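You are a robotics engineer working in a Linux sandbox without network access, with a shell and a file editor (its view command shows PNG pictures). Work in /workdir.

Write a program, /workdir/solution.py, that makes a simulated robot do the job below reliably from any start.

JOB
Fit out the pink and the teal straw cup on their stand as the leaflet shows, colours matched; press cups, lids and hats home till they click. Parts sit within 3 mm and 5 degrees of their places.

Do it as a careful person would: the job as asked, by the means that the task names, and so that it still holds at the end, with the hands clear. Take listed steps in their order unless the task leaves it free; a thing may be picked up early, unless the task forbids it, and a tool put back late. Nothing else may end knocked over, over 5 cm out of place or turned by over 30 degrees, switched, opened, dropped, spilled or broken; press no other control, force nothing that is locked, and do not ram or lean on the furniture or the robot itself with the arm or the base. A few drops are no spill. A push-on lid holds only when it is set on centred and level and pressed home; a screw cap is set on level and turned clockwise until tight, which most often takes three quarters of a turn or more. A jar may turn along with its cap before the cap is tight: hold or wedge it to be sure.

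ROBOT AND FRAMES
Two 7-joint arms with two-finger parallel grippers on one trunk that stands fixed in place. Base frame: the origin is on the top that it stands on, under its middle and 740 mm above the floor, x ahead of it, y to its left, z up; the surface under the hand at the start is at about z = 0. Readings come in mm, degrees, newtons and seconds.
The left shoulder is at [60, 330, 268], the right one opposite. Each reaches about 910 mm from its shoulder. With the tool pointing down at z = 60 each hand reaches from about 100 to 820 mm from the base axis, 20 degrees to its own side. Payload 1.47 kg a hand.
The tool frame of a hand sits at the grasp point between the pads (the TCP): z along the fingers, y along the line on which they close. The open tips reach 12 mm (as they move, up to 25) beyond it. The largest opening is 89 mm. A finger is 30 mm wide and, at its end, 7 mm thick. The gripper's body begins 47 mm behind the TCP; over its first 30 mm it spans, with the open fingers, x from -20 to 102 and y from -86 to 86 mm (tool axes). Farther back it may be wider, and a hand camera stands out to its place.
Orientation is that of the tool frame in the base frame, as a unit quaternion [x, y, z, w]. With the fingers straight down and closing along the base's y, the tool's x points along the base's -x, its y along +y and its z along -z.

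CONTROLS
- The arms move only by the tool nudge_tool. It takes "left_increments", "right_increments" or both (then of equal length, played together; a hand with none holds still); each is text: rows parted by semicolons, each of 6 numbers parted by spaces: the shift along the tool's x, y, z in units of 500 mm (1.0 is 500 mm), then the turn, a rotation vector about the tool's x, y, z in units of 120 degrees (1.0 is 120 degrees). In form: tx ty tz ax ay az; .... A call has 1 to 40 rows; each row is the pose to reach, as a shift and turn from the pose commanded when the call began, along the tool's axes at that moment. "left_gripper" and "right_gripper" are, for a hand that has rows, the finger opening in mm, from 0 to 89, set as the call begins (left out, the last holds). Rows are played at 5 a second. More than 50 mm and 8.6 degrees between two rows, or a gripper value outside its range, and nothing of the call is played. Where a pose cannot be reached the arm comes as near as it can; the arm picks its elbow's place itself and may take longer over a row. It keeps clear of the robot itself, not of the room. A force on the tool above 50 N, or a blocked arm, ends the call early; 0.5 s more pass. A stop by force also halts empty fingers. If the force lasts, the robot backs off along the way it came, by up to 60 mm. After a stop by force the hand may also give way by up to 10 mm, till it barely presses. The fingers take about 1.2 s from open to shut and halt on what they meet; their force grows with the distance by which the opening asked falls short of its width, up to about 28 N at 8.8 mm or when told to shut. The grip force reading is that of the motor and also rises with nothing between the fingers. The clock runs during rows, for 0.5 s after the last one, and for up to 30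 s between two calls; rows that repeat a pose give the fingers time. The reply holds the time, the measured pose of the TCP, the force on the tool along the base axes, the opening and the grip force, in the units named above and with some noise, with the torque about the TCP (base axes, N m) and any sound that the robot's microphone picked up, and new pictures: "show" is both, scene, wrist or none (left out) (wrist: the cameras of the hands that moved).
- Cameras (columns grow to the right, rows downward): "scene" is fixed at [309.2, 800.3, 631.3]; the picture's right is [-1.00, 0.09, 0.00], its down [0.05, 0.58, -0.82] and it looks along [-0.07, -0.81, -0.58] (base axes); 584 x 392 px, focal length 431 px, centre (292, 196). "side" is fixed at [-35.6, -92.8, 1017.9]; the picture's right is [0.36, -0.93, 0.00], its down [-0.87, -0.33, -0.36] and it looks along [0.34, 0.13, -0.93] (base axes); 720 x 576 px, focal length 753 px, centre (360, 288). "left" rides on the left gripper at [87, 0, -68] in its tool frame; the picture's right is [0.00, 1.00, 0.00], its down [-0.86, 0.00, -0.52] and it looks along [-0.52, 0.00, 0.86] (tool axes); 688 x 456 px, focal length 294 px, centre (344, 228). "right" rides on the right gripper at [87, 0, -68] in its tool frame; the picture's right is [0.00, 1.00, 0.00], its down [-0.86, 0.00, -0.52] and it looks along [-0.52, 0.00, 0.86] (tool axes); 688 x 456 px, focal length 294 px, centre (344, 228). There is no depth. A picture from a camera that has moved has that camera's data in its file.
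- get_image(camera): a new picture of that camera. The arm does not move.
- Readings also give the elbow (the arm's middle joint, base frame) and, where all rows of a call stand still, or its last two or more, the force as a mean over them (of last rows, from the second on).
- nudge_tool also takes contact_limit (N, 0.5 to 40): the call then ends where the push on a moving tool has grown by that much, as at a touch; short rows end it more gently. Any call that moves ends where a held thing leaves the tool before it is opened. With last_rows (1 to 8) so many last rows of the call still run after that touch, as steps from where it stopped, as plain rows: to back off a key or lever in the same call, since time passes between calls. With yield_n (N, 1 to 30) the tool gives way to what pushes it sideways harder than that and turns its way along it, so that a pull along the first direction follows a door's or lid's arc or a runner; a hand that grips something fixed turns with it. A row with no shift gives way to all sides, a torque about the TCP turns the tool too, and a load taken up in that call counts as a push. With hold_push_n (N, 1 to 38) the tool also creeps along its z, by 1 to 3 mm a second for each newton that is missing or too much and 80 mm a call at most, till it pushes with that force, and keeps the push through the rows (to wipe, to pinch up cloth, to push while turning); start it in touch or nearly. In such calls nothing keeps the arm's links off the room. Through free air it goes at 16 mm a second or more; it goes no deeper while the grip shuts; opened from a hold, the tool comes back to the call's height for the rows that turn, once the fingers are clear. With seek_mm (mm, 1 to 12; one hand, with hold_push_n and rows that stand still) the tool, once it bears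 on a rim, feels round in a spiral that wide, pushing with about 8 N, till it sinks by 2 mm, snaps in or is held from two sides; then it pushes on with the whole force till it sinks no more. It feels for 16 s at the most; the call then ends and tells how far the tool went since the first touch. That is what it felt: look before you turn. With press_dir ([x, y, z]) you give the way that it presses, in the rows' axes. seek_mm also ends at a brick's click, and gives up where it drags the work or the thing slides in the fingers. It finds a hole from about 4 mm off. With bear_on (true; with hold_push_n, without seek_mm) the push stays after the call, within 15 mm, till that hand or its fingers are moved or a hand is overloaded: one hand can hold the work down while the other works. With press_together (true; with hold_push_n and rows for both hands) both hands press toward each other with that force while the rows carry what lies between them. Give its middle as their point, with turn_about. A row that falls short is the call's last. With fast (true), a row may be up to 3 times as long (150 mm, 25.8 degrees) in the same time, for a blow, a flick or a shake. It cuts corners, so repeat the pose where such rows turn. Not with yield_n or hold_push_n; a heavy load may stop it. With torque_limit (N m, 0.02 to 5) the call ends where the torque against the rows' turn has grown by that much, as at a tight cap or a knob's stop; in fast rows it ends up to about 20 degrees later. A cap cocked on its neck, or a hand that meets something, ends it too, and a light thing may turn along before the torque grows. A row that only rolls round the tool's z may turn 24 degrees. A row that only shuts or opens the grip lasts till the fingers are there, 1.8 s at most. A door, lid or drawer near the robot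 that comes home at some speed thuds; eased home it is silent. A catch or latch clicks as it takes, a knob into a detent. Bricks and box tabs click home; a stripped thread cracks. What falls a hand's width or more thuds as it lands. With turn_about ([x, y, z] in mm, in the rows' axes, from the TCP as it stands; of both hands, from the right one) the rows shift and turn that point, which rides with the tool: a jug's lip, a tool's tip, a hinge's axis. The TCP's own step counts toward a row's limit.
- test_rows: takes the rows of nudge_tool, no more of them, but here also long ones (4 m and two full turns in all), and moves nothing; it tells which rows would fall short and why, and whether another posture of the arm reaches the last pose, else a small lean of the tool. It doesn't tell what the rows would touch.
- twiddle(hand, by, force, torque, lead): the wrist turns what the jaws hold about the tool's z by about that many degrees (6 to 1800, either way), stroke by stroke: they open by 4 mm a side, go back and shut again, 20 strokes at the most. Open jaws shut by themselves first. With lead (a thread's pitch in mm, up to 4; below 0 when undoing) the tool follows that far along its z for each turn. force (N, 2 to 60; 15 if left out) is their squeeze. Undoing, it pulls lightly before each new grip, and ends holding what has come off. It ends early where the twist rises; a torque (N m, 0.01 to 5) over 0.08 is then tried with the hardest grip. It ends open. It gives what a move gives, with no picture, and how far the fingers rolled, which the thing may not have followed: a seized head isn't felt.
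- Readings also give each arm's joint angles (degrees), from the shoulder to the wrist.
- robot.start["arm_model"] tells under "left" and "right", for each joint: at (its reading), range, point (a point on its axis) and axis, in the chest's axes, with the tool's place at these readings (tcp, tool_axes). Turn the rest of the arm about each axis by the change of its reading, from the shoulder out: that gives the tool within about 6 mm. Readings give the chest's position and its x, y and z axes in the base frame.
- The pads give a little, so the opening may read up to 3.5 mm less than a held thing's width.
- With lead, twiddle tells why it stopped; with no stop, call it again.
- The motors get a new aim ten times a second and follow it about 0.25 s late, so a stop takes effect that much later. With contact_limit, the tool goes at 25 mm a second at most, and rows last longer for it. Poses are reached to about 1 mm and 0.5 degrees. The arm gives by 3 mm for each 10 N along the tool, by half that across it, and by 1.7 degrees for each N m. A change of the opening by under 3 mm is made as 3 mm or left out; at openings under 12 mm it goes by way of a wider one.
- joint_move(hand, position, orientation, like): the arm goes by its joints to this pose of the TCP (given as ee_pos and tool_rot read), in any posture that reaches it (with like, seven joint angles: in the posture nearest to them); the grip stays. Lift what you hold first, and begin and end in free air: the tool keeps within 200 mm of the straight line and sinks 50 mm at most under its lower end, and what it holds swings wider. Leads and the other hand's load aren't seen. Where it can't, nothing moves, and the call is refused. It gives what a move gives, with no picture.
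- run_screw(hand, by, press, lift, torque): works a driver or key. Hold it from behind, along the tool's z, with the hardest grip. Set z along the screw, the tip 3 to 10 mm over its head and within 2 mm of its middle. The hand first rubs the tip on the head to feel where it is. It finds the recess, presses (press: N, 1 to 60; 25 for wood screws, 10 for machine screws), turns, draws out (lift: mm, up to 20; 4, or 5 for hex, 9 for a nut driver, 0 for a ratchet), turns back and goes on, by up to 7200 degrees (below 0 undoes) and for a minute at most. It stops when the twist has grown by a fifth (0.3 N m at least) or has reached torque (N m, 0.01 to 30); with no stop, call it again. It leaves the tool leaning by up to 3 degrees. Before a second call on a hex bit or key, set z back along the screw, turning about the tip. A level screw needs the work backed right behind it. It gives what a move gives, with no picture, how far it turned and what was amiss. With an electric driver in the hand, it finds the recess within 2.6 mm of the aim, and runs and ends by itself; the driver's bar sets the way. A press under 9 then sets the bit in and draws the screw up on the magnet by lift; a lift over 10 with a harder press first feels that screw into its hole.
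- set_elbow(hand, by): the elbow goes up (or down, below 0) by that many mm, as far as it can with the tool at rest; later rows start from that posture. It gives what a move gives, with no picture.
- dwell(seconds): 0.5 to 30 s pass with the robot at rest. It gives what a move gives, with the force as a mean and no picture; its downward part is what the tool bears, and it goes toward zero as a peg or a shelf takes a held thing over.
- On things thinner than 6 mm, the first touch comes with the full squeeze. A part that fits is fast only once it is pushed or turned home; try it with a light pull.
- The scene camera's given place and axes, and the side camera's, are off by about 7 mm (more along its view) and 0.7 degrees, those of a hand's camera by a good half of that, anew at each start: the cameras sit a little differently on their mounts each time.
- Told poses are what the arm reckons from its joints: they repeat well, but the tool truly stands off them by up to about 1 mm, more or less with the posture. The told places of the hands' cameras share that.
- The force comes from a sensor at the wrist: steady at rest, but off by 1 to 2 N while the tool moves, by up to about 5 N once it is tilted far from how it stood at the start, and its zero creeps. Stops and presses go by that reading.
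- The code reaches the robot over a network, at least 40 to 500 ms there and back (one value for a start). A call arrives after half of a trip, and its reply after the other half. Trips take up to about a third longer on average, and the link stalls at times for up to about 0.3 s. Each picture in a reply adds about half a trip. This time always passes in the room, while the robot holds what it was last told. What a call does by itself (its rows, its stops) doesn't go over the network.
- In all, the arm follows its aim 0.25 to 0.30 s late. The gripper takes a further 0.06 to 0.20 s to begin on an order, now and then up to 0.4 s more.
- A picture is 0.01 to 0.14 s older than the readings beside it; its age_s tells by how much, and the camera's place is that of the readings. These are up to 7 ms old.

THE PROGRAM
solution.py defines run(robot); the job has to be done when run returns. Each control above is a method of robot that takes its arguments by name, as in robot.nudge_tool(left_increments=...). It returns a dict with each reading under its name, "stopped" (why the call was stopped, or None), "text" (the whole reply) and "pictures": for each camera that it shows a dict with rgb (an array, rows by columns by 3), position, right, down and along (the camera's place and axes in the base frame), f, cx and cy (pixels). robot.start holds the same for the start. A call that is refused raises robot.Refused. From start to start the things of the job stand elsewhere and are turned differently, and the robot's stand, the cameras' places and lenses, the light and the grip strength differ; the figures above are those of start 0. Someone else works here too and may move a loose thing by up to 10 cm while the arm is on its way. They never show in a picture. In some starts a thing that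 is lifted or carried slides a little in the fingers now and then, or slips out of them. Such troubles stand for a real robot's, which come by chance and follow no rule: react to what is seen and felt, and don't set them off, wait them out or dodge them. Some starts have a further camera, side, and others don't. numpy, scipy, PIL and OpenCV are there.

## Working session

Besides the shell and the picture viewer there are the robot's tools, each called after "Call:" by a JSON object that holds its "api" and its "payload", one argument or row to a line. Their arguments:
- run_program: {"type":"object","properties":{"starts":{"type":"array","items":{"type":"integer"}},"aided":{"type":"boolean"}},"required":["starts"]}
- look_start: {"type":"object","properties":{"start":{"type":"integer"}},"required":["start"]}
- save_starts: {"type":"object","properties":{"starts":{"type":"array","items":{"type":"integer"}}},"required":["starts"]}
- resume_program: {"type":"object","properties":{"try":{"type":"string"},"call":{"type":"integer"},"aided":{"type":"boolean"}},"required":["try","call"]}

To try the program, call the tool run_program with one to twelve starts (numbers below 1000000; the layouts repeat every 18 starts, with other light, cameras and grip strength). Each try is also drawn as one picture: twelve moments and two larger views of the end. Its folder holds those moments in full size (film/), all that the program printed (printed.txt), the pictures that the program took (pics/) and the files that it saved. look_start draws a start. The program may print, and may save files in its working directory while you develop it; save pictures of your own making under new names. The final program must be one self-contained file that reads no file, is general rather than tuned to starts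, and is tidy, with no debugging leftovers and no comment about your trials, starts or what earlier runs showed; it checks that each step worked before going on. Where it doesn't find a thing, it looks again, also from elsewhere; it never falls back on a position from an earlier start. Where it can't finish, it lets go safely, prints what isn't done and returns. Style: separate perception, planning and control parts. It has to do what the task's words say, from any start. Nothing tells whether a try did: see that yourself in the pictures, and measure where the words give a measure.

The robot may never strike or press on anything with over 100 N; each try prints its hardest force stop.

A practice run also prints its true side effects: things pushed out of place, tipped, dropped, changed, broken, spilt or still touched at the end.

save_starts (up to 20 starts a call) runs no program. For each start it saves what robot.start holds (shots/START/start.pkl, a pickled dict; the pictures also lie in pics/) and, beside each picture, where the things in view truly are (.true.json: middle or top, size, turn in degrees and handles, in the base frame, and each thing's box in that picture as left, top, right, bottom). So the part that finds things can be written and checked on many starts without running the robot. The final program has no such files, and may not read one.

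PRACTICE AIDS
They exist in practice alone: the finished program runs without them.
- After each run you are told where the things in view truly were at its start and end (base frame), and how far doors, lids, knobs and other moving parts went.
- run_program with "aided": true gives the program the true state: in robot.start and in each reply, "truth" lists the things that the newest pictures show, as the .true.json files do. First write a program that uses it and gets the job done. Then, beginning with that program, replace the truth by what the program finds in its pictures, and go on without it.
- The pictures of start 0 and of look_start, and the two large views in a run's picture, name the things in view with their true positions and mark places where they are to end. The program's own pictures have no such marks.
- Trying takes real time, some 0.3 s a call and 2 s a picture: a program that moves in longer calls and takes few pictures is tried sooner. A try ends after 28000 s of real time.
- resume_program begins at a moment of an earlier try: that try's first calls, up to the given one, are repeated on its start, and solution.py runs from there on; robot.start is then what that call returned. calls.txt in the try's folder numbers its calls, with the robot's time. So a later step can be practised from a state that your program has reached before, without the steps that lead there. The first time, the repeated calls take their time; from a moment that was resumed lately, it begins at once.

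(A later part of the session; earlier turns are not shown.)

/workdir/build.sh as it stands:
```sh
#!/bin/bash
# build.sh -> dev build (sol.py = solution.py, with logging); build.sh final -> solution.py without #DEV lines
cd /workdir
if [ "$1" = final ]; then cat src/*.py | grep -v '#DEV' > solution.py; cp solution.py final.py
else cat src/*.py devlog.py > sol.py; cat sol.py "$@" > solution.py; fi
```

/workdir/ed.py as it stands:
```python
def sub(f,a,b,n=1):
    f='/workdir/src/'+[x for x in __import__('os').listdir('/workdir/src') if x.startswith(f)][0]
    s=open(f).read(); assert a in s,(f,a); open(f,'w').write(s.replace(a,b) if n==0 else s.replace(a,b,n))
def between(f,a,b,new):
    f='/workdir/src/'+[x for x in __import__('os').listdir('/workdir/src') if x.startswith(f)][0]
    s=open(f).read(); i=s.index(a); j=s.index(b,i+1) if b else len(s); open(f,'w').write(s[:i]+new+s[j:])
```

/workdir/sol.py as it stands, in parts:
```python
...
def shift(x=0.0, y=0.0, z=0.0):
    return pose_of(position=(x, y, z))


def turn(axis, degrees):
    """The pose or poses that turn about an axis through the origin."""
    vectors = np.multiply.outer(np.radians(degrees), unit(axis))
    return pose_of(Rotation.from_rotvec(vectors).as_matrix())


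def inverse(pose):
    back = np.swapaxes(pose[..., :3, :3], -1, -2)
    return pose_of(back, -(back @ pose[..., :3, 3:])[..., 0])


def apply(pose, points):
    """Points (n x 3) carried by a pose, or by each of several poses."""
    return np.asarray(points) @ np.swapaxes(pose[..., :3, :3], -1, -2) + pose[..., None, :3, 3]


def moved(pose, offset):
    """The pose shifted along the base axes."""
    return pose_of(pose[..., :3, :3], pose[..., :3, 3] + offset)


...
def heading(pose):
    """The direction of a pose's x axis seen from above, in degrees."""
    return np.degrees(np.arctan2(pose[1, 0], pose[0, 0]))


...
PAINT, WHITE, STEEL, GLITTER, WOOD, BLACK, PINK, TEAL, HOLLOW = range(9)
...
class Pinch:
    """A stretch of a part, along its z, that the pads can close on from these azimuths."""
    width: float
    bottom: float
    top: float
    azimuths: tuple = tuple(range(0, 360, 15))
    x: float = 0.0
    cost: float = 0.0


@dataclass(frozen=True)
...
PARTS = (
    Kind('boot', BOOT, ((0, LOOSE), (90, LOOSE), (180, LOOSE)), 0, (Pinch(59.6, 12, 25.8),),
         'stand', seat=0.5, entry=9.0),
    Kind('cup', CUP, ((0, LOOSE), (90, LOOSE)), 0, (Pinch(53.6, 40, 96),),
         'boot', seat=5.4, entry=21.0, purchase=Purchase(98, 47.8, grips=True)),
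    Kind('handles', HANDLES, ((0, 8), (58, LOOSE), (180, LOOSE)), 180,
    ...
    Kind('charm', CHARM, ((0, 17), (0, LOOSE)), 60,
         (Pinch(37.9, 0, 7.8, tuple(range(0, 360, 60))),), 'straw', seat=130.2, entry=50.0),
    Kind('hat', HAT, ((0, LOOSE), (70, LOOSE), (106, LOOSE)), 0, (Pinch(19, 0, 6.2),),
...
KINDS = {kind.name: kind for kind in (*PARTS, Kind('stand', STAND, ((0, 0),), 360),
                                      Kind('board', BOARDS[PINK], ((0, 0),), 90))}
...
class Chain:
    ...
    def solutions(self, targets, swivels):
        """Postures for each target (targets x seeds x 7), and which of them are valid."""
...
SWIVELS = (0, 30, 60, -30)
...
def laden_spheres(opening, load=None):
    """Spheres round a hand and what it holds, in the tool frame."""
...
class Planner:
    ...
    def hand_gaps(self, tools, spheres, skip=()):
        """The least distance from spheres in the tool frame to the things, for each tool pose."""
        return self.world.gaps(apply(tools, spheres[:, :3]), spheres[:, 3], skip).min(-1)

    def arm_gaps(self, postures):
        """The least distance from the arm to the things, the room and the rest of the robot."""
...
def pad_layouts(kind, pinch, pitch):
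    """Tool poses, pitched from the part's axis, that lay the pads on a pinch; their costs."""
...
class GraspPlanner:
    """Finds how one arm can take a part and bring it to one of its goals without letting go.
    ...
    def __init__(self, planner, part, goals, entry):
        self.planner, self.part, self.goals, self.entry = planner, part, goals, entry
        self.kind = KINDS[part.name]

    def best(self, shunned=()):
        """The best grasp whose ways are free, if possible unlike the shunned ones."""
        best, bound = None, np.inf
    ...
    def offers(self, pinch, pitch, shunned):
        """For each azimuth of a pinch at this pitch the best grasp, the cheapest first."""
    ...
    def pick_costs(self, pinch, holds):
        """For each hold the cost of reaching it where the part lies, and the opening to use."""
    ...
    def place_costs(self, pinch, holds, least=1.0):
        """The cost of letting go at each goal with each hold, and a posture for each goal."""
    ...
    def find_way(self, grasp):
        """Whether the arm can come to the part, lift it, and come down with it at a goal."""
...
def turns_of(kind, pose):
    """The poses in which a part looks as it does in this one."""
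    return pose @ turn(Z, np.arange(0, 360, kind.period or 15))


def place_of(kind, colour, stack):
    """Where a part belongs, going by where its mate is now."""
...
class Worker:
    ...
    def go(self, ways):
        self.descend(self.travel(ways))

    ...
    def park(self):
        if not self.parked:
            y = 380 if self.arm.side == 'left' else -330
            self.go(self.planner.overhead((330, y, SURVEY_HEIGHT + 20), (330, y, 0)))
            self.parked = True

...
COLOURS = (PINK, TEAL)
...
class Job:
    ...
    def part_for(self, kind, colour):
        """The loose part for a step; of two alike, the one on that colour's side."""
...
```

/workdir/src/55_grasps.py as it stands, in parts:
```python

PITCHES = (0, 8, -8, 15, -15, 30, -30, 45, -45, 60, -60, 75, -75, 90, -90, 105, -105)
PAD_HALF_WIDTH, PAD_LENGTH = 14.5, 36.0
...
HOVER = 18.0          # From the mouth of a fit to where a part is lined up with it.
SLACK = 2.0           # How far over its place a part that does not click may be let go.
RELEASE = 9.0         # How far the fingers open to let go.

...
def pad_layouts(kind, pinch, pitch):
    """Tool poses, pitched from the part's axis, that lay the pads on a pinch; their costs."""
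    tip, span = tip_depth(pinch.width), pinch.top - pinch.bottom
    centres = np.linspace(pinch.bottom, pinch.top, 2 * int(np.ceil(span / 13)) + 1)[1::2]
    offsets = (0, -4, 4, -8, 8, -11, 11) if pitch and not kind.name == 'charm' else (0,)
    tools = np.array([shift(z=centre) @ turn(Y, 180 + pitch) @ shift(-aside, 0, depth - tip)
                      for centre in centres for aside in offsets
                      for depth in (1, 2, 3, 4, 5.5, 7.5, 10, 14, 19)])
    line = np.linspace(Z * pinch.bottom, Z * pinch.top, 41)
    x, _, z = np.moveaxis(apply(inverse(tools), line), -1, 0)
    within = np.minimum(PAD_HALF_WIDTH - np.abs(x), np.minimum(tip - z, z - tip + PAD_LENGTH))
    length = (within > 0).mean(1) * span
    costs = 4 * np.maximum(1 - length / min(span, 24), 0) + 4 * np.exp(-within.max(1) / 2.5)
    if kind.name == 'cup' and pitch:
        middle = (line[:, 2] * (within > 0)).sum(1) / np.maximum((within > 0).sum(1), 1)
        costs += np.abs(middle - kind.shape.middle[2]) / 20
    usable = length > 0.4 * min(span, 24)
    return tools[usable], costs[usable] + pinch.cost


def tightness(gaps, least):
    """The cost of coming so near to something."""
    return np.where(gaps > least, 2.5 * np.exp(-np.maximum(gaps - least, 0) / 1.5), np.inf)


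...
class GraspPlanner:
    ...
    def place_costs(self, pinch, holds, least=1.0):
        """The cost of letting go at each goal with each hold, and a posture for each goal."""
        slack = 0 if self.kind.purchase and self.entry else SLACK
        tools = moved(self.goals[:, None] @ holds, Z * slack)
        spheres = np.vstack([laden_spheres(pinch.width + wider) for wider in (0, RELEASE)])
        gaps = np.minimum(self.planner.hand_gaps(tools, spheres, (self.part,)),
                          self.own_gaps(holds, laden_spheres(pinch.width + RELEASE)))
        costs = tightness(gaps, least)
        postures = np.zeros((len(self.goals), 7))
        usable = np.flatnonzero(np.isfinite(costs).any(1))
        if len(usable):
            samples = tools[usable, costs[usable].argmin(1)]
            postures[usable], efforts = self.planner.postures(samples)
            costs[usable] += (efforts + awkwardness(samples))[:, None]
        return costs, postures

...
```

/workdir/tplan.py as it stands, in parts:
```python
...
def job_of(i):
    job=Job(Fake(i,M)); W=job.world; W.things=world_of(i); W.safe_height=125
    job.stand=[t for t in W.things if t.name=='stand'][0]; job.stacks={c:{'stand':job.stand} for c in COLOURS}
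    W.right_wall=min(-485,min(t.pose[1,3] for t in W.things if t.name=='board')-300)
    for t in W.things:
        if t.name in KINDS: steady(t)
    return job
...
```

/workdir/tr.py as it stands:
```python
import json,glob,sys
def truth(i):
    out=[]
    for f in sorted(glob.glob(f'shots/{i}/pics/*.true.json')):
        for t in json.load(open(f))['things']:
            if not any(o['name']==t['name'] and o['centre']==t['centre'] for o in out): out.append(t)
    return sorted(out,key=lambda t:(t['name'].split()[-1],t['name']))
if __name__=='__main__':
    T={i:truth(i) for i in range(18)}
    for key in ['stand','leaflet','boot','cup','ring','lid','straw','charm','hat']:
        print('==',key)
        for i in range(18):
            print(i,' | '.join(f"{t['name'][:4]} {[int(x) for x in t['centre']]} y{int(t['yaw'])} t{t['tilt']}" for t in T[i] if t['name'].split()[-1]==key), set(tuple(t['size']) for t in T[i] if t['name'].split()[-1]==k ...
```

```bash
cd /workdir; cat > e1.py <<'E'
from ed import *
sub('55','PITCHES = (0, 8, -8, 15, -15,','PITCHES = (0, 8, -8, 15, -15, 22, -22,')
sub('55',"SLACK = 2.0           # How far over its place a part that does not click may be let go.\n","SLACKS = (0, 3, 7)    # How far over its place a part that does not click may be let go.\n")
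between('55',"        slack = 0 if self.kind.purchase","        postures = np.zeros((len(self.goals), 7))",'''        tools = self.goals[:, None] @ holds
        spheres = np.vstack([laden_spheres(pinch.width + wider) for wider in (0, RELEASE)])
        own_gaps = self.own_gaps(holds, laden_spheres(pinch.width + RELEASE))
        costs = np.inf
        for slack in SLACKS[:1] if self.kind.purchase and self.entry else SLACKS:
            gaps = self.planner.hand_gaps(moved(tools, Z * slack), spheres, (self.part,))
            costs = np.minimum(costs, 0.6 * slack + tightness(np.minimum(gaps, own_gaps), least))
            if np.isfinite(costs).all():
                break
''')
between('55',"    tools = np.array([shift(z=centre)","    costs = 4 * np.maximum(1 - length",'''    tools = np.array([shift(z=centre) @ turn(Y, 180 + pitch) @ shift(-aside, 0, depth - tip)
                      for centre in centres for aside in offsets
                      for depth in (1, 2, 3, 4, 5.5, 7.5, 10, 14, 19)])
    lines = np.linspace(Z * pinch.bottom, Z * pinch.top, 41) + X * pinch.spread * [[[-1]], [[1]]]
    x, _, z = np.moveaxis(apply(inverse(tools)[:, None], lines), -1, 0)
    within = np.minimum(PAD_HALF_WIDTH - np.abs(x), np.minimum(tip - z, z - tip + PAD_LENGTH)).min(1)
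    length = (within > 0).mean(1) * span
''')
sub('55',"middle = (line[:, 2] * (within","middle = (lines[0, :, 2] * (within")
sub('55',"if pitch and not kind.name == 'charm' else","if pitch and not pinch.spread else")
sub('20','''that the pads can close on from these azimuths."""''','''that the pads can close on from these azimuths.
    It lies at x, and touches each pad along two lines if it has a spread."""''')
sub('20',"    cost: float = 0.0\n","    cost: float = 0.0\n    spread: float = 0.0\n")
sub('20',"tuple(range(0, 360, 60))),), 'straw', seat=130.2, entry=50.0),","tuple(range(0, 360, 60)), spread=9),),\n         'straw', seat=130.2, entry=50.0),")
E
python e1.py; sed -i 's/X \* pinch.spread \* \[\[\[-1\]\], \[\[1\]\]\]/X * pinch.spread * np.array([[[-1]], [[1]]])/' src/55_grasps.py; ./build.sh;
(python tplan.py charm hat 0 1 2 3 4 5 6 7 8 > v/b1.txt 2>&1 & python tplan.py charm hat 9 10 11 12 13 14 15 16 17 > v/b2.txt 2>&1; wait); cat v/b1.txt v/b2.txt
```

```text
0 charmp:r c10.7 p8 2s | charmt:l c9.4 p0 2s | hatp:r c12.2 p75 4s | hatt:l c6.4 p60 5s
1 charmp:r c9.1 p8 2s | charmt:l c9.0 p0 2s | hatp:r c12.3 p105 1s | hatt:l c10.2 p90 4s
2 charmp:r c9.4 p0 3s | charmt:l c9.2 p0 2s | hatp: NOWAY [ 175. -371.    7.] t106 16s | hatt:l c8.3 p60 4s
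3 charmp:r c8.9 p8 2s | charmt:l c9.3 p0 2s | hatp:r c9.2 p8 4s | hatt:l c9.7 p105 4s
4 charmp:r c8.9 p8 2s | charmt:l c9.5 p8 3s | hatp:r c11.1 p90 5s | hatt:l c9.4 p8 5s
5 charmp:r c8.9 p8 2s | charmt:l c9.3 p8 3s | hatp:r c13.1 p90 4s | hatt:l c8.9 p105 2s
6 charmp:r c8.9 p8 2s | charmt:l c10.5 p0 3s | hatp:r c8.0 p90 4s | hatt:l c7.5 p75 4s
7 charmp:r c8.7 p0 2s | charmt:l c9.6 p0 2s | hatp:r c7.0 p75 4s | hatt:l c12.9 p45 4s
8 charmp:r c9.1 p0 2s | charmt:l c9.5 p8 2s | hatp:r c8.1 p45 5s | hatt:l c7.0 p45 4s
9 charmp:r c9.2 p0 2s | charmt:l c9.3 p8 2s | hatp:r c7.7 p75 4s | hatt:l c8.3 p60 5s
10 charmp:r c7.0 p0 2s | charmt:l c9.6 p0 2s | hatp:r c10.6 p75 3s | hatt:l c12.0 p90 5s
11 charmp:r c8.8 p8 2s | charmt:l c9.2 p8 2s | hatp:r c11.3 p75 5s | hatt:l c10.7 p105 3s
12 charmp:r c9.3 p8 3s | charmt:l c9.8 p8 3s | hatp:r c11.4 p105 5s | hatt:l c6.8 p45 4s
13 charmp:r c9.0 p8 2s | charmt:l c9.3 p8 2s | hatp:r c9.8 p8 5s | hatt:l c6.2 p30 8s
14 charmp: NOWAY [ 179. -319.   21.] t0 6s | charmt:l c9.0 p0 2s | hatp: NOWAY [ 333. -395.   15.] t106 2s | hatt:l c11.1 p0 5s
15 charmp:r c7.1 p0 3s | charmt:l c9.4 p8 2s | hatp:r c14.5 p105 2s | hatt:l c6.3 p60 5s
16 charmp:r c9.2 p8 3s | charmt:l c9.2 p0 3s | hatp:r c10.5 p8 4s | hatt:l c7.4 p45 4s
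17 charmp:r c8.5 p0 3s | charmt:l c9.1 p0 2s | hatp:r c6.9 p75 4s | hatt:l c8.3 p45 5s
```

```bash
cd /workdir; cat > t.py <<'E'
from tplan import *
job=job_of(14); job.left.park(); col=PINK
for kind in PARTS[:5]:
    for c in COLOURS:
        part=job.part_for(kind,c); part.pose=place_of(kind,c,job.stacks[c]); job.stacks[c][kind.name]=part
kind=KINDS['charm']; part=job.part_for(kind,col); w=job.right; print(heading(part.pose), job.world.right_wall)
G=GraspPlanner(w.planner,part,turns_of(kind,place_of(kind,col,job.stacks[col])),50); pinch=kind.pinches[0]
ch=w.arm.chain
for pitch in (15,22,30,-30,45):
    L,lc=pad_layouts(kind,pinch,pitch)
    if not len(L): continue
    print(pitch,lc.round(1),G.pick_costs(pinch,L)[0].round(1),G.place_costs(pinch,L)[0].min(0).round(1),[(round(float(o.cost),1),np.isfinite(o.cost) and G.find_way(o)) for o in G.offers(pinch,pitch,[])])
    tools=part.pose@turn(Z,pinch.azimuths)@L[0]; o,valid=ch.solutions(tools,SWIVELS)
    for k in np.flatnonzero(valid.any(1)): print('   ',k,tools[k][:3,2].round(2),[(np.degrees(q).round().astype(int).tolist(),int(g)) for q,g in zip(o[k][valid[k]],w.planner.arm_gaps(o[k][valid[k]]))][::4][:3])
E
python t.py
```

```text
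-88.0 -615.4695719217407
15 [3.2 2.3 1.7 0.9 0.4 0.4 0.4 0.4] [0.  0.1 0.1 0.3 1.3 inf inf inf] [5.1 5.7 5.9 6.8 inf inf inf inf] [(inf, np.False_), (inf, np.False_), (inf, np.False_), (inf, np.False_), (inf, np.False_), (inf, np.False_)]
    0 [-0.01  0.26 -0.97] [([-37, -6, 0, 168, -156, -30, 29], -21)]
    2 [-0.22 -0.14 -0.97] [([-12, 4, 30, 157, 171, -35, -5], 0)]
    3 [ 0.01 -0.26 -0.97] [([45, -5, 0, 166, 158, -30, -27], -19), ([77, -6, -30, 167, 154, -31, -21], -19)]
22 [3.3 2.4 1.4 0.4 0.3 0.3 0.3] [0.2 0.4 0.9 3.2 inf inf inf] [6.4 7.  inf inf inf inf inf] [(16.9, False), (inf, np.False_), (inf, np.False_), (inf, np.False_), (inf, np.False_), (inf, np.False_)]
    0 [-0.01  0.37 -0.93] [([-47, 2, 0, 165, -153, -33, 15], -21)]
    1 [-0.33  0.18 -0.93] [([-53, -48, 60, 176, 49, 71, 164], 12), ([-65, 19, 60, 152, 168, -39, 35], 12)]
    2 [-0.32 -0.2  -0.93] [([-8, 13, 30, 152, 165, -40, 4], 8), ([-26, -45, 60, 177, 37, 62, 138], 8)]
    3 [ 0.01 -0.37 -0.93] [([54, 3, 0, 163, 155, -33, -15], -18), ([-4, 6, 60, 164, 149, -35, -6], -18)]
30 [3.5 2.2 0.8 0.3 0.3 0.3] [1.1 2.6 inf inf inf inf] [inf inf inf inf inf inf] []
    0 [-0.02  0.5  -0.87] [([-54, 12, 0, 161, -152, -36, 7], -21)]
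    1 [-0.44  0.23 -0.87] [([-10, -19, 0, 172, 11, 56, -171], 24), ([-14, 19, 0, 146, -170, -44, 5], 24), ([-61, -31, 60, 170, 38, 66, 167], 24)]
    2 [-0.42 -0.26 -0.87] [([-8, -20, 30, 172, 4, 55, 163], 22), ([-5, 22, 30, 146, 161, -47, 11], 22), ([-31, -30, 60, 171, 22, 59, 149], 22)]
    3 [ 0.02 -0.5  -0.87] [([60, 13, 0, 159, 154, -37, -7], -17), ([4, 22, 60, 162, 135, -47, 18], -17)]
-30 [3.5 2.2 0.8 0.3 0.3 0.3] [1.1 2.6 inf inf inf inf] [inf inf inf inf inf inf] []
    0 [ 0.02 -0.5  -0.87] [([4, 22, 60, 162, 135, -47, -162], -17)]
    4 [-0.44  0.23 -0.87] [([-10, -19, 0, 172, 11, 56, 9], 24), ([-36, -21, 30, 172, 22, 58, 0], 24), ([-36, -21, 30, 172, 22, 58, 0], 24)]
    5 [-0.42 -0.26 -0.87] [([18, -18, 0, 172, -8, 56, -7], 30), ([-8, -20, 30, 172, 4, 55, -17], 30), ([-5, 22, 30, 146, 161, -47, -169], 30)]
45 [2.  0.4 0.2 0.2] [inf inf inf inf] [inf inf inf inf] []
    0 [-0.02  0.71 -0.71] [([-49, -12, 0, 175, 31, 59, -168], -20), ([-61, 29, 0, 152, -153, -44, -1], -20), ([-22, -14, -30, 176, 24, 56, -162], -20)]
    1 [-0.62  0.33 -0.71] [([-17, 35, 0, 135, -170, -55, 2], 30)]
    2 [-0.6  -0.37 -0.71] [([-3, 39, 30, 136, 156, -59, 19], 10)]
    3 [ 0.02 -0.71 -0.71] [([55, -10, 0, 173, -29, 59, 168], -15), ([66, 30, 0, 149, 154, -46, 0], -15), ([28, -11, 30, 174, -23, 57, 164], -15)]
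```

```bash
cd /workdir; grep -E '^#(55[8-9]|560) ' runs/014_start16/replies.txt | cut -c1-200; cat > e1.py <<'E'
from ed import *
sub('55',"SLACKS = (0, 3, 7)    #","SLACKS = (3, 7, 12)   #")
sub('55',"for slack in SLACKS[:1] if self.kind.purchase and self.entry else SLACKS:","for slack in (0, *self.slacks):")
sub('55',"        self.kind = KINDS[part.name]\n","""        self.kind = KINDS[part.name]
        self.slacks = [slack for slack in SLACKS
                       if not entry or (slack <= entry / 3 and not self.kind.purchase)]
""")
sub('20',"spread=9),),\n         'straw'","spread=9),\n          Pinch(41.8, 0, 7.8, tuple(range(30, 360, 60)), cost=5)),\n         'straw'")
E
python e1.py; ./build.sh; python tplan.py charm 14 0
```

```text
#558 dwell {'seconds': 0.5} 1101.0 [220.7, -226.3, 44.0] [0.2, 0.1, -0.3] [-0.03, -0.01, 0.02] 55.6 0.1  []
#559 nudge_tool {'left_increments': '2 rows to [0.0, 0.0, 0.0, 0.0, 0.0, 0.0]', 'left_gripper': 27.9} 1103.0 [220.7, -226.4, 44.0] [0.2, 0.3, 0.1] [-0.05, 0.0, 0.02] 38.1 26.7  []
#560 dwell {'seconds': 0.5} 1104.5 [220.7, -226.3, 44.0] [-0.2, 0.1, 0.0] [-0.03, -0.04, 0.03] 38.1 26.6  []
14 charmp:r c13.5 p30 16s | charmt:l c9.0 p0 15s
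0 charmp:r c10.7 p8 16s | charmt:l c9.4 p0 16s
```

Call:
{"api": "run_program", "payload": {
  "starts": [108,109,110,113,114,115,116,122],
  "aided": true
}}

```text
start 108: the program ran to its end; ended at 1128 s after 578 calls; force stops 0; side effects: none; picture: runs/016_start108/film.png
truly, at the start (base frame, mm): white cup stand middle [231.0, 64.0, 13.0], turned 9.0 degrees; pink cup boot middle [151.0, -158.0, 21.0], turned -108.0 degrees; pink handle ring middle [367.0, -218.0, 35.0], turned 74.0 degrees; pink straw middle [365.0, -302.0, 91.0], turned -85.0 degrees; snowflake charm middle [178.0, -229.0, 21.0], turned -85.0 degrees; teal cup boot middle [277.0, 193.0, 19.0], turned -17.0 degrees; teal handle ring middle [363.0, 280.0, 40.0], turned -90.0 degrees; teal straw middle [368.0, 420.0, 91.0], turned -90.0 degrees; snowflake charm middle [188.0, 330.0, 21.0], turned -90.0 degrees; pink glitter cup middle [280.0, -295.0, 66.0], turned -85.0 degrees; pink cup lid middle [260.0, -191.0, 17.0], turned -85.0 degrees; pink straw hat middle [200.0, -284.0, 16.0], turned 16.0 degrees; teal glitter cup middle [283.0, 405.0, 66.0], turned -90.0 degrees; teal cup lid middle [273.0, 300.0, 17.0], turned -90.0 degrees; teal straw hat middle [225.0, 377.0, 15.0], turned 155.0 degrees; leaflet middle [528.0, 26.0, 133.0], turned -90.0 degrees
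truly, at the end (base frame, mm): white cup stand middle [231.0, 64.0, 13.0], turned 9.0 degrees; pink cup boot middle [164.0, 54.0, 29.0], turned -161.0 degrees; pink handle ring middle [163.0, 55.0, 100.0], turned -171.0 degrees; pink straw middle [164.0, 54.0, 113.0], turned -16.0 degrees; snowflake charm middle [178.0, -229.0, 21.0], turned -85.0 degrees; teal cup boot middle [298.0, 75.0, 29.0], turned -22.0 degrees; teal handle ring middle [298.0, 75.0, 100.0], turned -171.0 degrees; teal straw middle [297.0, 75.0, 113.0], turned -157.0 degrees; snowflake charm middle [188.0, 330.0, 21.0], turned -90.0 degrees; pink glitter cup middle [164.0, 54.0, 78.0], turned -76.0 degrees; pink cup lid middle [164.0, 54.0, 136.0], turned -62.0 degrees; pink straw hat middle [201.0, -286.0, 15.0], turned -32.0 degrees; teal glitter cup middle [298.0, 75.0, 78.0], turned -171.0 degrees; teal cup lid middle [298.0, 75.0, 136.0], turned 174.0 degrees; teal straw hat middle [225.0, 377.0, 15.0], turned 155.0 degrees; teal parts board middle [278.0, 330.0, 32.0], turned -90.0 degrees
Stopped: the right arm refused a move: it found no way there; nothing moved. Not done: pink charm, teal charm, pink hat, teal hat.

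start 109: the program ran to its end; ended at 1247 s after 712 calls; force stops 0; side effects: none; picture: runs/016_start109/film.png
truly, at the start (base frame, mm): white cup stand middle [328.0, 26.0, 13.0], turned 5.0 degrees; pink cup boot middle [243.0, -145.0, 21.0], turned -90.0 degrees; pink handle ring middle [413.0, -170.0, 40.0], turned -90.0 degrees; pink straw middle [418.0, -310.0, 91.0], turned -90.0 degrees; snowflake charm middle [238.0, -220.0, 21.0], turned -90.0 degrees; teal cup boot middle [219.0, 193.0, 19.0], turned 80.0 degrees; teal handle ring middle [409.0, 276.0, 40.0], turned -91.0 degrees; teal straw middle [416.0, 416.0, 91.0], turned -91.0 degrees; snowflake charm middle [235.0, 330.0, 21.0], turned -91.0 degrees; pink glitter cup middle [333.0, -295.0, 66.0], turned -90.0 degrees; pink cup lid middle [323.0, -190.0, 17.0], turned -90.0 degrees; pink straw hat middle [288.0, -75.0, 7.0], turned -135.0 degrees; teal glitter cup middle [331.0, 403.0, 66.0], turned -91.0 degrees; teal cup lid middle [320.0, 325.0, 17.0], turned 113.0 degrees; teal straw hat middle [263.0, 177.0, 7.0], turned 40.0 degrees; teal parts board middle [325.0, 328.0, 32.0], turned -91.0 degrees
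truly, at the end (base frame, mm): white cup stand middle [328.0, 26.0, 13.0], turned 5.0 degrees; pink cup boot middle [260.0, 21.0, 29.0], turned -102.0 degrees; pink handle ring middle [261.0, 21.0, 100.0], turned 5.0 degrees; pink straw middle [261.0, 21.0, 113.0], turned -28.0 degrees; snowflake charm middle [261.0, 21.0, 149.0], turned 64.0 degrees; teal cup boot middle [396.0, 31.0, 29.0], turned 132.0 degrees; teal handle ring middle [396.0, 32.0, 100.0], turned -176.0 degrees; teal straw middle [396.0, 32.0, 113.0], turned -130.0 degrees; snowflake charm middle [235.0, 330.0, 21.0], turned -91.0 degrees; pink glitter cup middle [260.0, 21.0, 78.0], turned -34.0 degrees; pink cup lid middle [260.0, 21.0, 136.0], turned -49.0 degrees; pink straw hat middle [288.0, -75.0, 7.0], turned -135.0 degrees; teal glitter cup middle [396.0, 31.0, 78.0], turned -159.0 degrees; teal cup lid middle [396.0, 31.0, 136.0], turned 66.0 degrees; teal straw hat middle [263.0, 177.0, 7.0], turned 40.0 degrees; teal parts board middle [325.0, 328.0, 32.0], turned -91.0 degrees
Stopped: the left arm refused a move: it found no way there; nothing moved. Not done: teal charm, pink hat, teal hat.

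start 110: the program ran to its end; ended at 989 s after 522 calls; force stops 0; side effects: none; picture: runs/016_start110/film.png
truly, at the start (base frame, mm): white cup stand middle [345.0, -40.0, 13.0], turned -93.0 degrees; pink cup boot middle [224.0, -189.0, 20.0], turned 157.0 degrees; pink handle ring middle [413.0, -270.0, 40.0], turned -90.0 degrees; pink straw middle [418.0, -410.0, 91.0], turned -90.0 degrees; snowflake charm middle [238.0, -320.0, 21.0], turned -90.0 degrees; teal cup boot middle [207.0, 170.0, 21.0], turned -96.0 degrees; teal handle ring middle [379.0, 177.0, 40.0], turned -96.0 degrees; teal straw middle [398.0, 316.0, 91.0], turned -96.0 degrees; snowflake charm middle [210.0, 245.0, 21.0], turned -96.0 degrees; pink glitter cup middle [297.0, -391.0, 35.0], turned 136.0 degrees; pink cup lid middle [323.0, -290.0, 17.0], turned -90.0 degrees; pink straw hat middle [175.0, -371.0, 7.0], turned -65.0 degrees; teal glitter cup middle [239.0, 326.0, 35.0], turned 108.0 degrees; teal cup lid middle [291.0, 206.0, 17.0], turned -96.0 degrees; teal straw hat middle [257.0, 152.0, 15.0], turned 174.0 degrees; leaflet middle [590.0, -176.0, 133.0], turned -83.0 degrees
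truly, at the end (base frame, mm): white cup stand middle [345.0, -40.0, 13.0], turned -93.0 degrees; pink cup boot middle [349.0, 28.0, 29.0], turned 140.0 degrees; pink handle ring middle [348.0, 28.0, 100.0], turned 87.0 degrees; pink straw middle [348.0, 28.0, 113.0], turned -17.0 degrees; snowflake charm middle [238.0, -319.0, 21.0], turned -86.0 degrees; teal cup boot middle [342.0, -108.0, 29.0], turned -52.0 degrees; teal handle ring middle [342.0, -108.0, 100.0], turned -91.0 degrees; teal straw middle [342.0, -108.0, 113.0], turned -157.0 degrees; snowflake charm middle [210.0, 245.0, 21.0], turned -96.0 degrees; pink glitter cup middle [349.0, 28.0, 78.0], turned 16.0 degrees; pink cup lid middle [349.0, 28.0, 136.0], turned -47.0 degrees; pink straw hat middle [175.0, -371.0, 7.0], turned -65.0 degrees; teal glitter cup middle [342.0, -108.0, 78.0], turned -158.0 degrees; teal cup lid middle [342.0, -108.0, 136.0], turned -23.0 degrees; teal straw hat middle [257.0, 151.0, 15.0], turned 174.0 degrees; pink parts board middle [328.0, -320.0, 32.0], turned -90.0 degrees
Stopped: the right arm refused a move: it found no way there; nothing moved. Not done: pink charm, teal charm, pink hat, teal hat.

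start 113: the program ran to its end; ended at 1232 s after 609 calls; force stops 0; side effects: none; picture: runs/016_start113/film.png
truly, at the start (base frame, mm): white cup stand middle [378.0, 102.0, 13.0], turned -92.0 degrees; pink cup boot middle [228.0, -106.0, 21.0], turned 24.0 degrees; pink handle ring middle [410.0, -162.0, 40.0], turned -96.0 degrees; pink straw middle [401.0, -302.0, 91.0], turned -96.0 degrees; snowflake charm middle [231.0, -195.0, 21.0], turned -96.0 degrees; teal cup boot middle [217.0, 454.0, 21.0], turned 32.0 degrees; teal handle ring middle [415.0, 332.0, 40.0], turned -89.0 degrees; teal straw middle [418.0, 472.0, 91.0], turned -89.0 degrees; snowflake charm middle [239.0, 380.0, 21.0], turned -89.0 degrees; pink glitter cup middle [308.0, -250.0, 35.0], turned -179.0 degrees; pink cup lid middle [337.0, -162.0, 17.0], turned 176.0 degrees; pink straw hat middle [207.0, -237.0, 16.0], turned -11.0 degrees; teal glitter cup middle [305.0, 397.0, 35.0], turned 179.0 degrees; teal cup lid middle [244.0, 269.0, 17.0], turned -83.0 degrees; teal straw hat middle [412.0, 430.0, 15.0], turned 4.0 degrees; teal parts board middle [329.0, 381.0, 32.0], turned -89.0 degrees
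truly, at the end (base frame, mm): white cup stand middle [378.0, 102.0, 13.0], turned -92.0 degrees; pink cup boot middle [381.0, 170.0, 29.0], turned -53.0 degrees; pink handle ring middle [380.0, 171.0, 100.0], turned 88.0 degrees; pink straw middle [381.0, 171.0, 113.0], turned -7.0 degrees; snowflake charm middle [381.0, 171.0, 149.0], turned -152.0 degrees; teal cup boot middle [376.0, 35.0, 29.0], turned -15.0 degrees; teal handle ring middle [376.0, 35.0, 100.0], turned -92.0 degrees; teal straw middle [376.0, 34.0, 113.0], turned -151.0 degrees; snowflake charm middle [239.0, 380.0, 21.0], turned -89.0 degrees; pink glitter cup middle [381.0, 170.0, 78.0], turned 96.0 degrees; pink cup lid middle [381.0, 170.0, 136.0], turned 159.0 degrees; pink straw hat middle [206.0, -239.0, 15.0], turned -59.0 degrees; teal glitter cup middle [376.0, 35.0, 78.0], turned 50.0 degrees; teal cup lid middle [376.0, 35.0, 136.0], turned -55.0 degrees; teal straw hat middle [412.0, 430.0, 15.0], turned 4.0 degrees; teal parts board middle [329.0, 381.0, 32.0], turned -89.0 degrees
Stopped: the left arm refused a move: it found no way there; nothing moved. Not done: teal charm, pink hat, teal hat.

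start 114: the program ran to its end; ended at 1046 s after 630 calls; force stops 0; side effects: none; picture: runs/016_start114/film.png
truly, at the start (base frame, mm): white cup stand middle [327.0, -56.0, 13.0], turned 176.0 degrees; pink cup boot middle [243.0, -195.0, 21.0], turned -90.0 degrees; pink handle ring middle [413.0, -220.0, 40.0], turned -90.0 degrees; pink straw middle [418.0, -360.0, 91.0], turned -90.0 degrees; snowflake charm middle [238.0, -270.0, 21.0], turned -90.0 degrees; teal cup boot middle [258.0, 152.0, 20.0], turned -54.0 degrees; teal handle ring middle [378.0, 161.0, 31.0], turned 17.0 degrees; teal straw middle [383.0, 385.0, 91.0], turned -85.0 degrees; snowflake charm middle [211.0, 280.0, 21.0], turned -85.0 degrees; pink glitter cup middle [333.0, -345.0, 66.0], turned -90.0 degrees; pink cup lid middle [332.0, -219.0, 17.0], turned 119.0 degrees; pink straw hat middle [400.0, -316.0, 16.0], turned 106.0 degrees; teal glitter cup middle [287.0, 335.0, 35.0], turned -69.0 degrees; teal cup lid middle [299.0, 257.0, 17.0], turned -85.0 degrees; teal straw hat middle [397.0, 332.0, 15.0], turned 23.0 degrees; pink parts board middle [328.0, -270.0, 32.0], turned -90.0 degrees
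truly, at the end (base frame, mm): white cup stand middle [327.0, -56.0, 13.0], turned 176.0 degrees; pink cup boot middle [394.0, -61.0, 29.0], turned -78.0 degrees; pink handle ring middle [395.0, -61.0, 100.0], turned -5.0 degrees; pink straw middle [394.0, -61.0, 113.0], turned -63.0 degrees; snowflake charm middle [394.0, -61.0, 149.0], turned 176.0 degrees; teal cup boot middle [259.0, -51.0, 29.0], turned -92.0 degrees; teal handle ring middle [260.0, -50.0, 100.0], turned -4.0 degrees; teal straw middle [259.0, -50.0, 113.0], turned -138.0 degrees; snowflake charm middle [260.0, -52.0, 149.0], turned 116.0 degrees; pink glitter cup middle [394.0, -61.0, 78.0], turned -49.0 degrees; pink cup lid middle [394.0, -61.0, 136.0], turned 160.0 degrees; pink straw hat middle [394.0, -61.0, 199.0], turned -44.0 degrees; teal glitter cup middle [259.0, -51.0, 78.0], turned 54.0 degrees; teal cup lid middle [259.0, -51.0, 136.0], turned -119.0 degrees; teal straw hat middle [261.0, -54.0, 199.0], turned 63.0 degrees; pink parts board middle [328.0, -270.0, 32.0], turned -90.0 degrees

start 115: the program ran to its end; ended at 849 s after 463 calls; force stops 0; side effects: none; picture: runs/016_start115/film.png
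truly, at the start (base frame, mm): white cup stand middle [231.0, 37.0, 13.0], turned -161.0 degrees; pink cup boot middle [183.0, -136.0, 21.0], turned 11.0 degrees; pink handle ring middle [376.0, -170.0, 40.0], turned -89.0 degrees; pink straw middle [383.0, -310.0, 91.0], turned -89.0 degrees; snowflake charm middle [202.0, -222.0, 21.0], turned -89.0 degrees; teal cup boot middle [193.0, 255.0, 21.0], turned -90.0 degrees; teal handle ring middle [363.0, 280.0, 40.0], turned -90.0 degrees; teal straw middle [368.0, 420.0, 91.0], turned -90.0 degrees; snowflake charm middle [188.0, 330.0, 21.0], turned -90.0 degrees; pink glitter cup middle [297.0, -296.0, 66.0], turned -89.0 degrees; pink cup lid middle [286.0, -191.0, 17.0], turned -89.0 degrees; pink straw hat middle [242.0, -274.0, 16.0], turned 91.0 degrees; teal glitter cup middle [279.0, 378.0, 35.0], turned -54.0 degrees; teal cup lid middle [273.0, 300.0, 17.0], turned -90.0 degrees; teal straw hat middle [144.0, 406.0, 7.0], turned 138.0 degrees; leaflet middle [553.0, -3.0, 133.0], turned -88.0 degrees
truly, at the end (base frame, mm): white cup stand middle [231.0, 37.0, 13.0], turned -161.0 degrees; pink cup boot middle [296.0, 59.0, 29.0], turned -44.0 degrees; pink handle ring middle [296.0, 59.0, 100.0], turned 20.0 degrees; pink straw middle [383.0, -310.0, 91.0], turned -89.0 degrees; snowflake charm middle [202.0, -222.0, 21.0], turned -89.0 degrees; teal cup boot middle [167.0, 14.0, 29.0], turned -55.0 degrees; teal handle ring middle [167.0, 14.0, 100.0], turned -161.0 degrees; teal straw middle [368.0, 420.0, 91.0], turned -90.0 degrees; snowflake charm middle [188.0, 330.0, 21.0], turned -90.0 degrees; pink glitter cup middle [296.0, 59.0, 78.0], turned -9.0 degrees; pink cup lid middle [316.0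, -249.0, 17.0], turned -108.0 degrees; pink straw hat middle [240.0, -274.0, 15.0], turned 139.0 degrees; teal glitter cup middle [167.0, 14.0, 78.0], turned 9.0 degrees; teal cup lid middle [271.0, 297.0, 17.0], turned -89.0 degrees; teal straw hat middle [144.0, 406.0, 7.0], turned 138.0 degrees; teal parts board middle [278.0, 330.0, 32.0], turned -90.0 degrees
Stopped: the left arm refused a move: it found no way there; nothing moved. Not done: pink lid, teal lid, pink straw, teal straw, pink charm, teal charm, pink hat, teal hat.

start 116: the program ran to its end; ended at 1463 s after 991 calls; force stops 0; side effects: none; picture: runs/016_start116/film.png
truly, at the start (base frame, mm): white cup stand middle [286.0, -16.0, 13.0], turned 176.0 degrees; pink cup boot middle [209.0, -252.0, 21.0], turned -89.0 degrees; pink handle ring middle [380.0, -274.0, 40.0], turned -89.0 degrees; pink straw middle [387.0, -414.0, 91.0], turned -89.0 degrees; snowflake charm middle [205.0, -327.0, 21.0], turned -89.0 degrees; teal cup boot middle [196.0, 132.0, 20.0], turned 29.0 degrees; teal handle ring middle [413.0, 180.0, 40.0], turned -90.0 degrees; teal straw middle [418.0, 320.0, 91.0], turned -90.0 degrees; snowflake charm middle [238.0, 230.0, 21.0], turned -90.0 degrees; pink glitter cup middle [293.0, -363.0, 35.0], turned -42.0 degrees; pink cup lid middle [288.0, -244.0, 17.0], turned -14.0 degrees; pink straw hat middle [223.0, -379.0, 16.0], turned 141.0 degrees; teal glitter cup middle [360.0, 305.0, 35.0], turned 168.0 degrees; teal cup lid middle [323.0, 200.0, 17.0], turned -90.0 degrees; teal straw hat middle [215.0, 312.0, 15.0], turned 60.0 degrees; leaflet middle [605.0, 28.0, 133.0], turned -87.0 degrees
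truly, at the end (base frame, mm): white cup stand middle [286.0, -16.0, 13.0], turned 176.0 degrees; pink cup boot middle [355.0, -20.0, 29.0], turned -72.0 degrees; pink handle ring middle [381.0, -274.0, 40.0], turned 16.0 degrees; pink straw middle [387.0, -414.0, 91.0], turned -89.0 degrees; snowflake charm middle [205.0, -327.0, 21.0], turned -89.0 degrees; teal cup boot middle [219.0, -13.0, 29.0], turned 23.0 degrees; teal handle ring middle [413.0, 180.0, 40.0], turned -90.0 degrees; teal straw middle [418.0, 320.0, 91.0], turned -90.0 degrees; snowflake charm middle [238.0, 230.0, 21.0], turned -90.0 degrees; pink glitter cup middle [355.0, -20.0, 78.0], turned 134.0 degrees; pink cup lid middle [288.0, -244.0, 17.0], turned -14.0 degrees; pink straw hat middle [222.0, -381.0, 15.0], turned -172.0 degrees; teal glitter cup middle [219.0, -13.0, 78.0], turned -23.0 degrees; teal cup lid middle [323.0, 200.0, 17.0], turned -90.0 degrees; teal straw hat middle [215.0, 312.0, 15.0], turned 60.0 degrees; pink parts board middle [295.0, -326.0, 32.0], turned -89.0 degrees
No click was heard from the pink cup.
Stopped: the handles does not go in. Not done: pink handles, teal handles, pink lid, teal lid, pink straw, teal straw, pink charm, teal charm, pink hat, teal hat.

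start 122: the program ran to its end; ended at 1431 s after 851 calls; force stops 0; side effects: none; picture: runs/016_start122/film.png
truly, at the start (base frame, mm): white cup stand middle [227.0, -34.0, 13.0], turned -21.0 degrees; pink cup boot middle [179.0, -184.0, 19.0], turned -147.0 degrees; pink handle ring middle [352.0, -262.0, 40.0], turned -88.0 degrees; pink straw middle [362.0, -402.0, 91.0], turned -88.0 degrees; snowflake charm middle [179.0, -319.0, 21.0], turned -88.0 degrees; teal cup boot middle [201.0, 130.0, 21.0], turned 43.0 degrees; teal handle ring middle [378.0, 174.0, 40.0], turned -89.0 degrees; teal straw middle [381.0, 314.0, 91.0], turned -89.0 degrees; snowflake charm middle [202.0, 222.0, 21.0], turned -89.0 degrees; pink glitter cup middle [277.0, -390.0, 66.0], turned -88.0 degrees; pink cup lid middle [271.0, -256.0, 17.0], turned 7.0 degrees; pink straw hat middle [333.0, -395.0, 15.0], turned -67.0 degrees; teal glitter cup middle [296.0, 298.0, 66.0], turned -89.0 degrees; teal cup lid middle [297.0, 192.0, 17.0], turned 1.0 degrees; teal straw hat middle [201.0, 297.0, 22.0], turned -89.0 degrees; leaflet middle [574.0, -84.0, 133.0], turned -87.0 degrees
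truly, at the end (base frame, mm): white cup stand middle [227.0, -34.0, 13.0], turned -21.0 degrees; pink cup boot middle [164.0, -9.0, 29.0], turned -155.0 degrees; pink handle ring middle [164.0, -10.0, 100.0], turned -21.0 degrees; pink straw middle [164.0, -10.0, 113.0], turned -3.0 degrees; snowflake charm middle [164.0, -10.0, 149.0], turned -80.0 degrees; teal cup boot middle [290.0, -58.0, 29.0], turned 67.0 degrees; teal handle ring middle [290.0, -58.0, 100.0], turned 159.0 degrees; teal straw middle [290.0, -58.0, 113.0], turned -148.0 degrees; snowflake charm middle [289.0, -57.0, 149.0], turned 159.0 degrees; pink glitter cup middle [164.0, -9.0, 78.0], turned -63.0 degrees; pink cup lid middle [164.0, -9.0, 136.0], turned 108.0 degrees; pink straw hat middle [333.0, -395.0, 15.0], turned -67.0 degrees; teal glitter cup middle [290.0, -58.0, 78.0], turned 175.0 degrees; teal cup lid middle [290.0, -58.0, 136.0], turned -170.0 degrees; teal straw hat middle [201.0, 296.0, 22.0], turned -89.0 degrees; pink parts board middle [269.0, -315.0, 32.0], turned -88.0 degrees
Stopped: the hat is not where it was. Not done: pink hat, teal hat.
```

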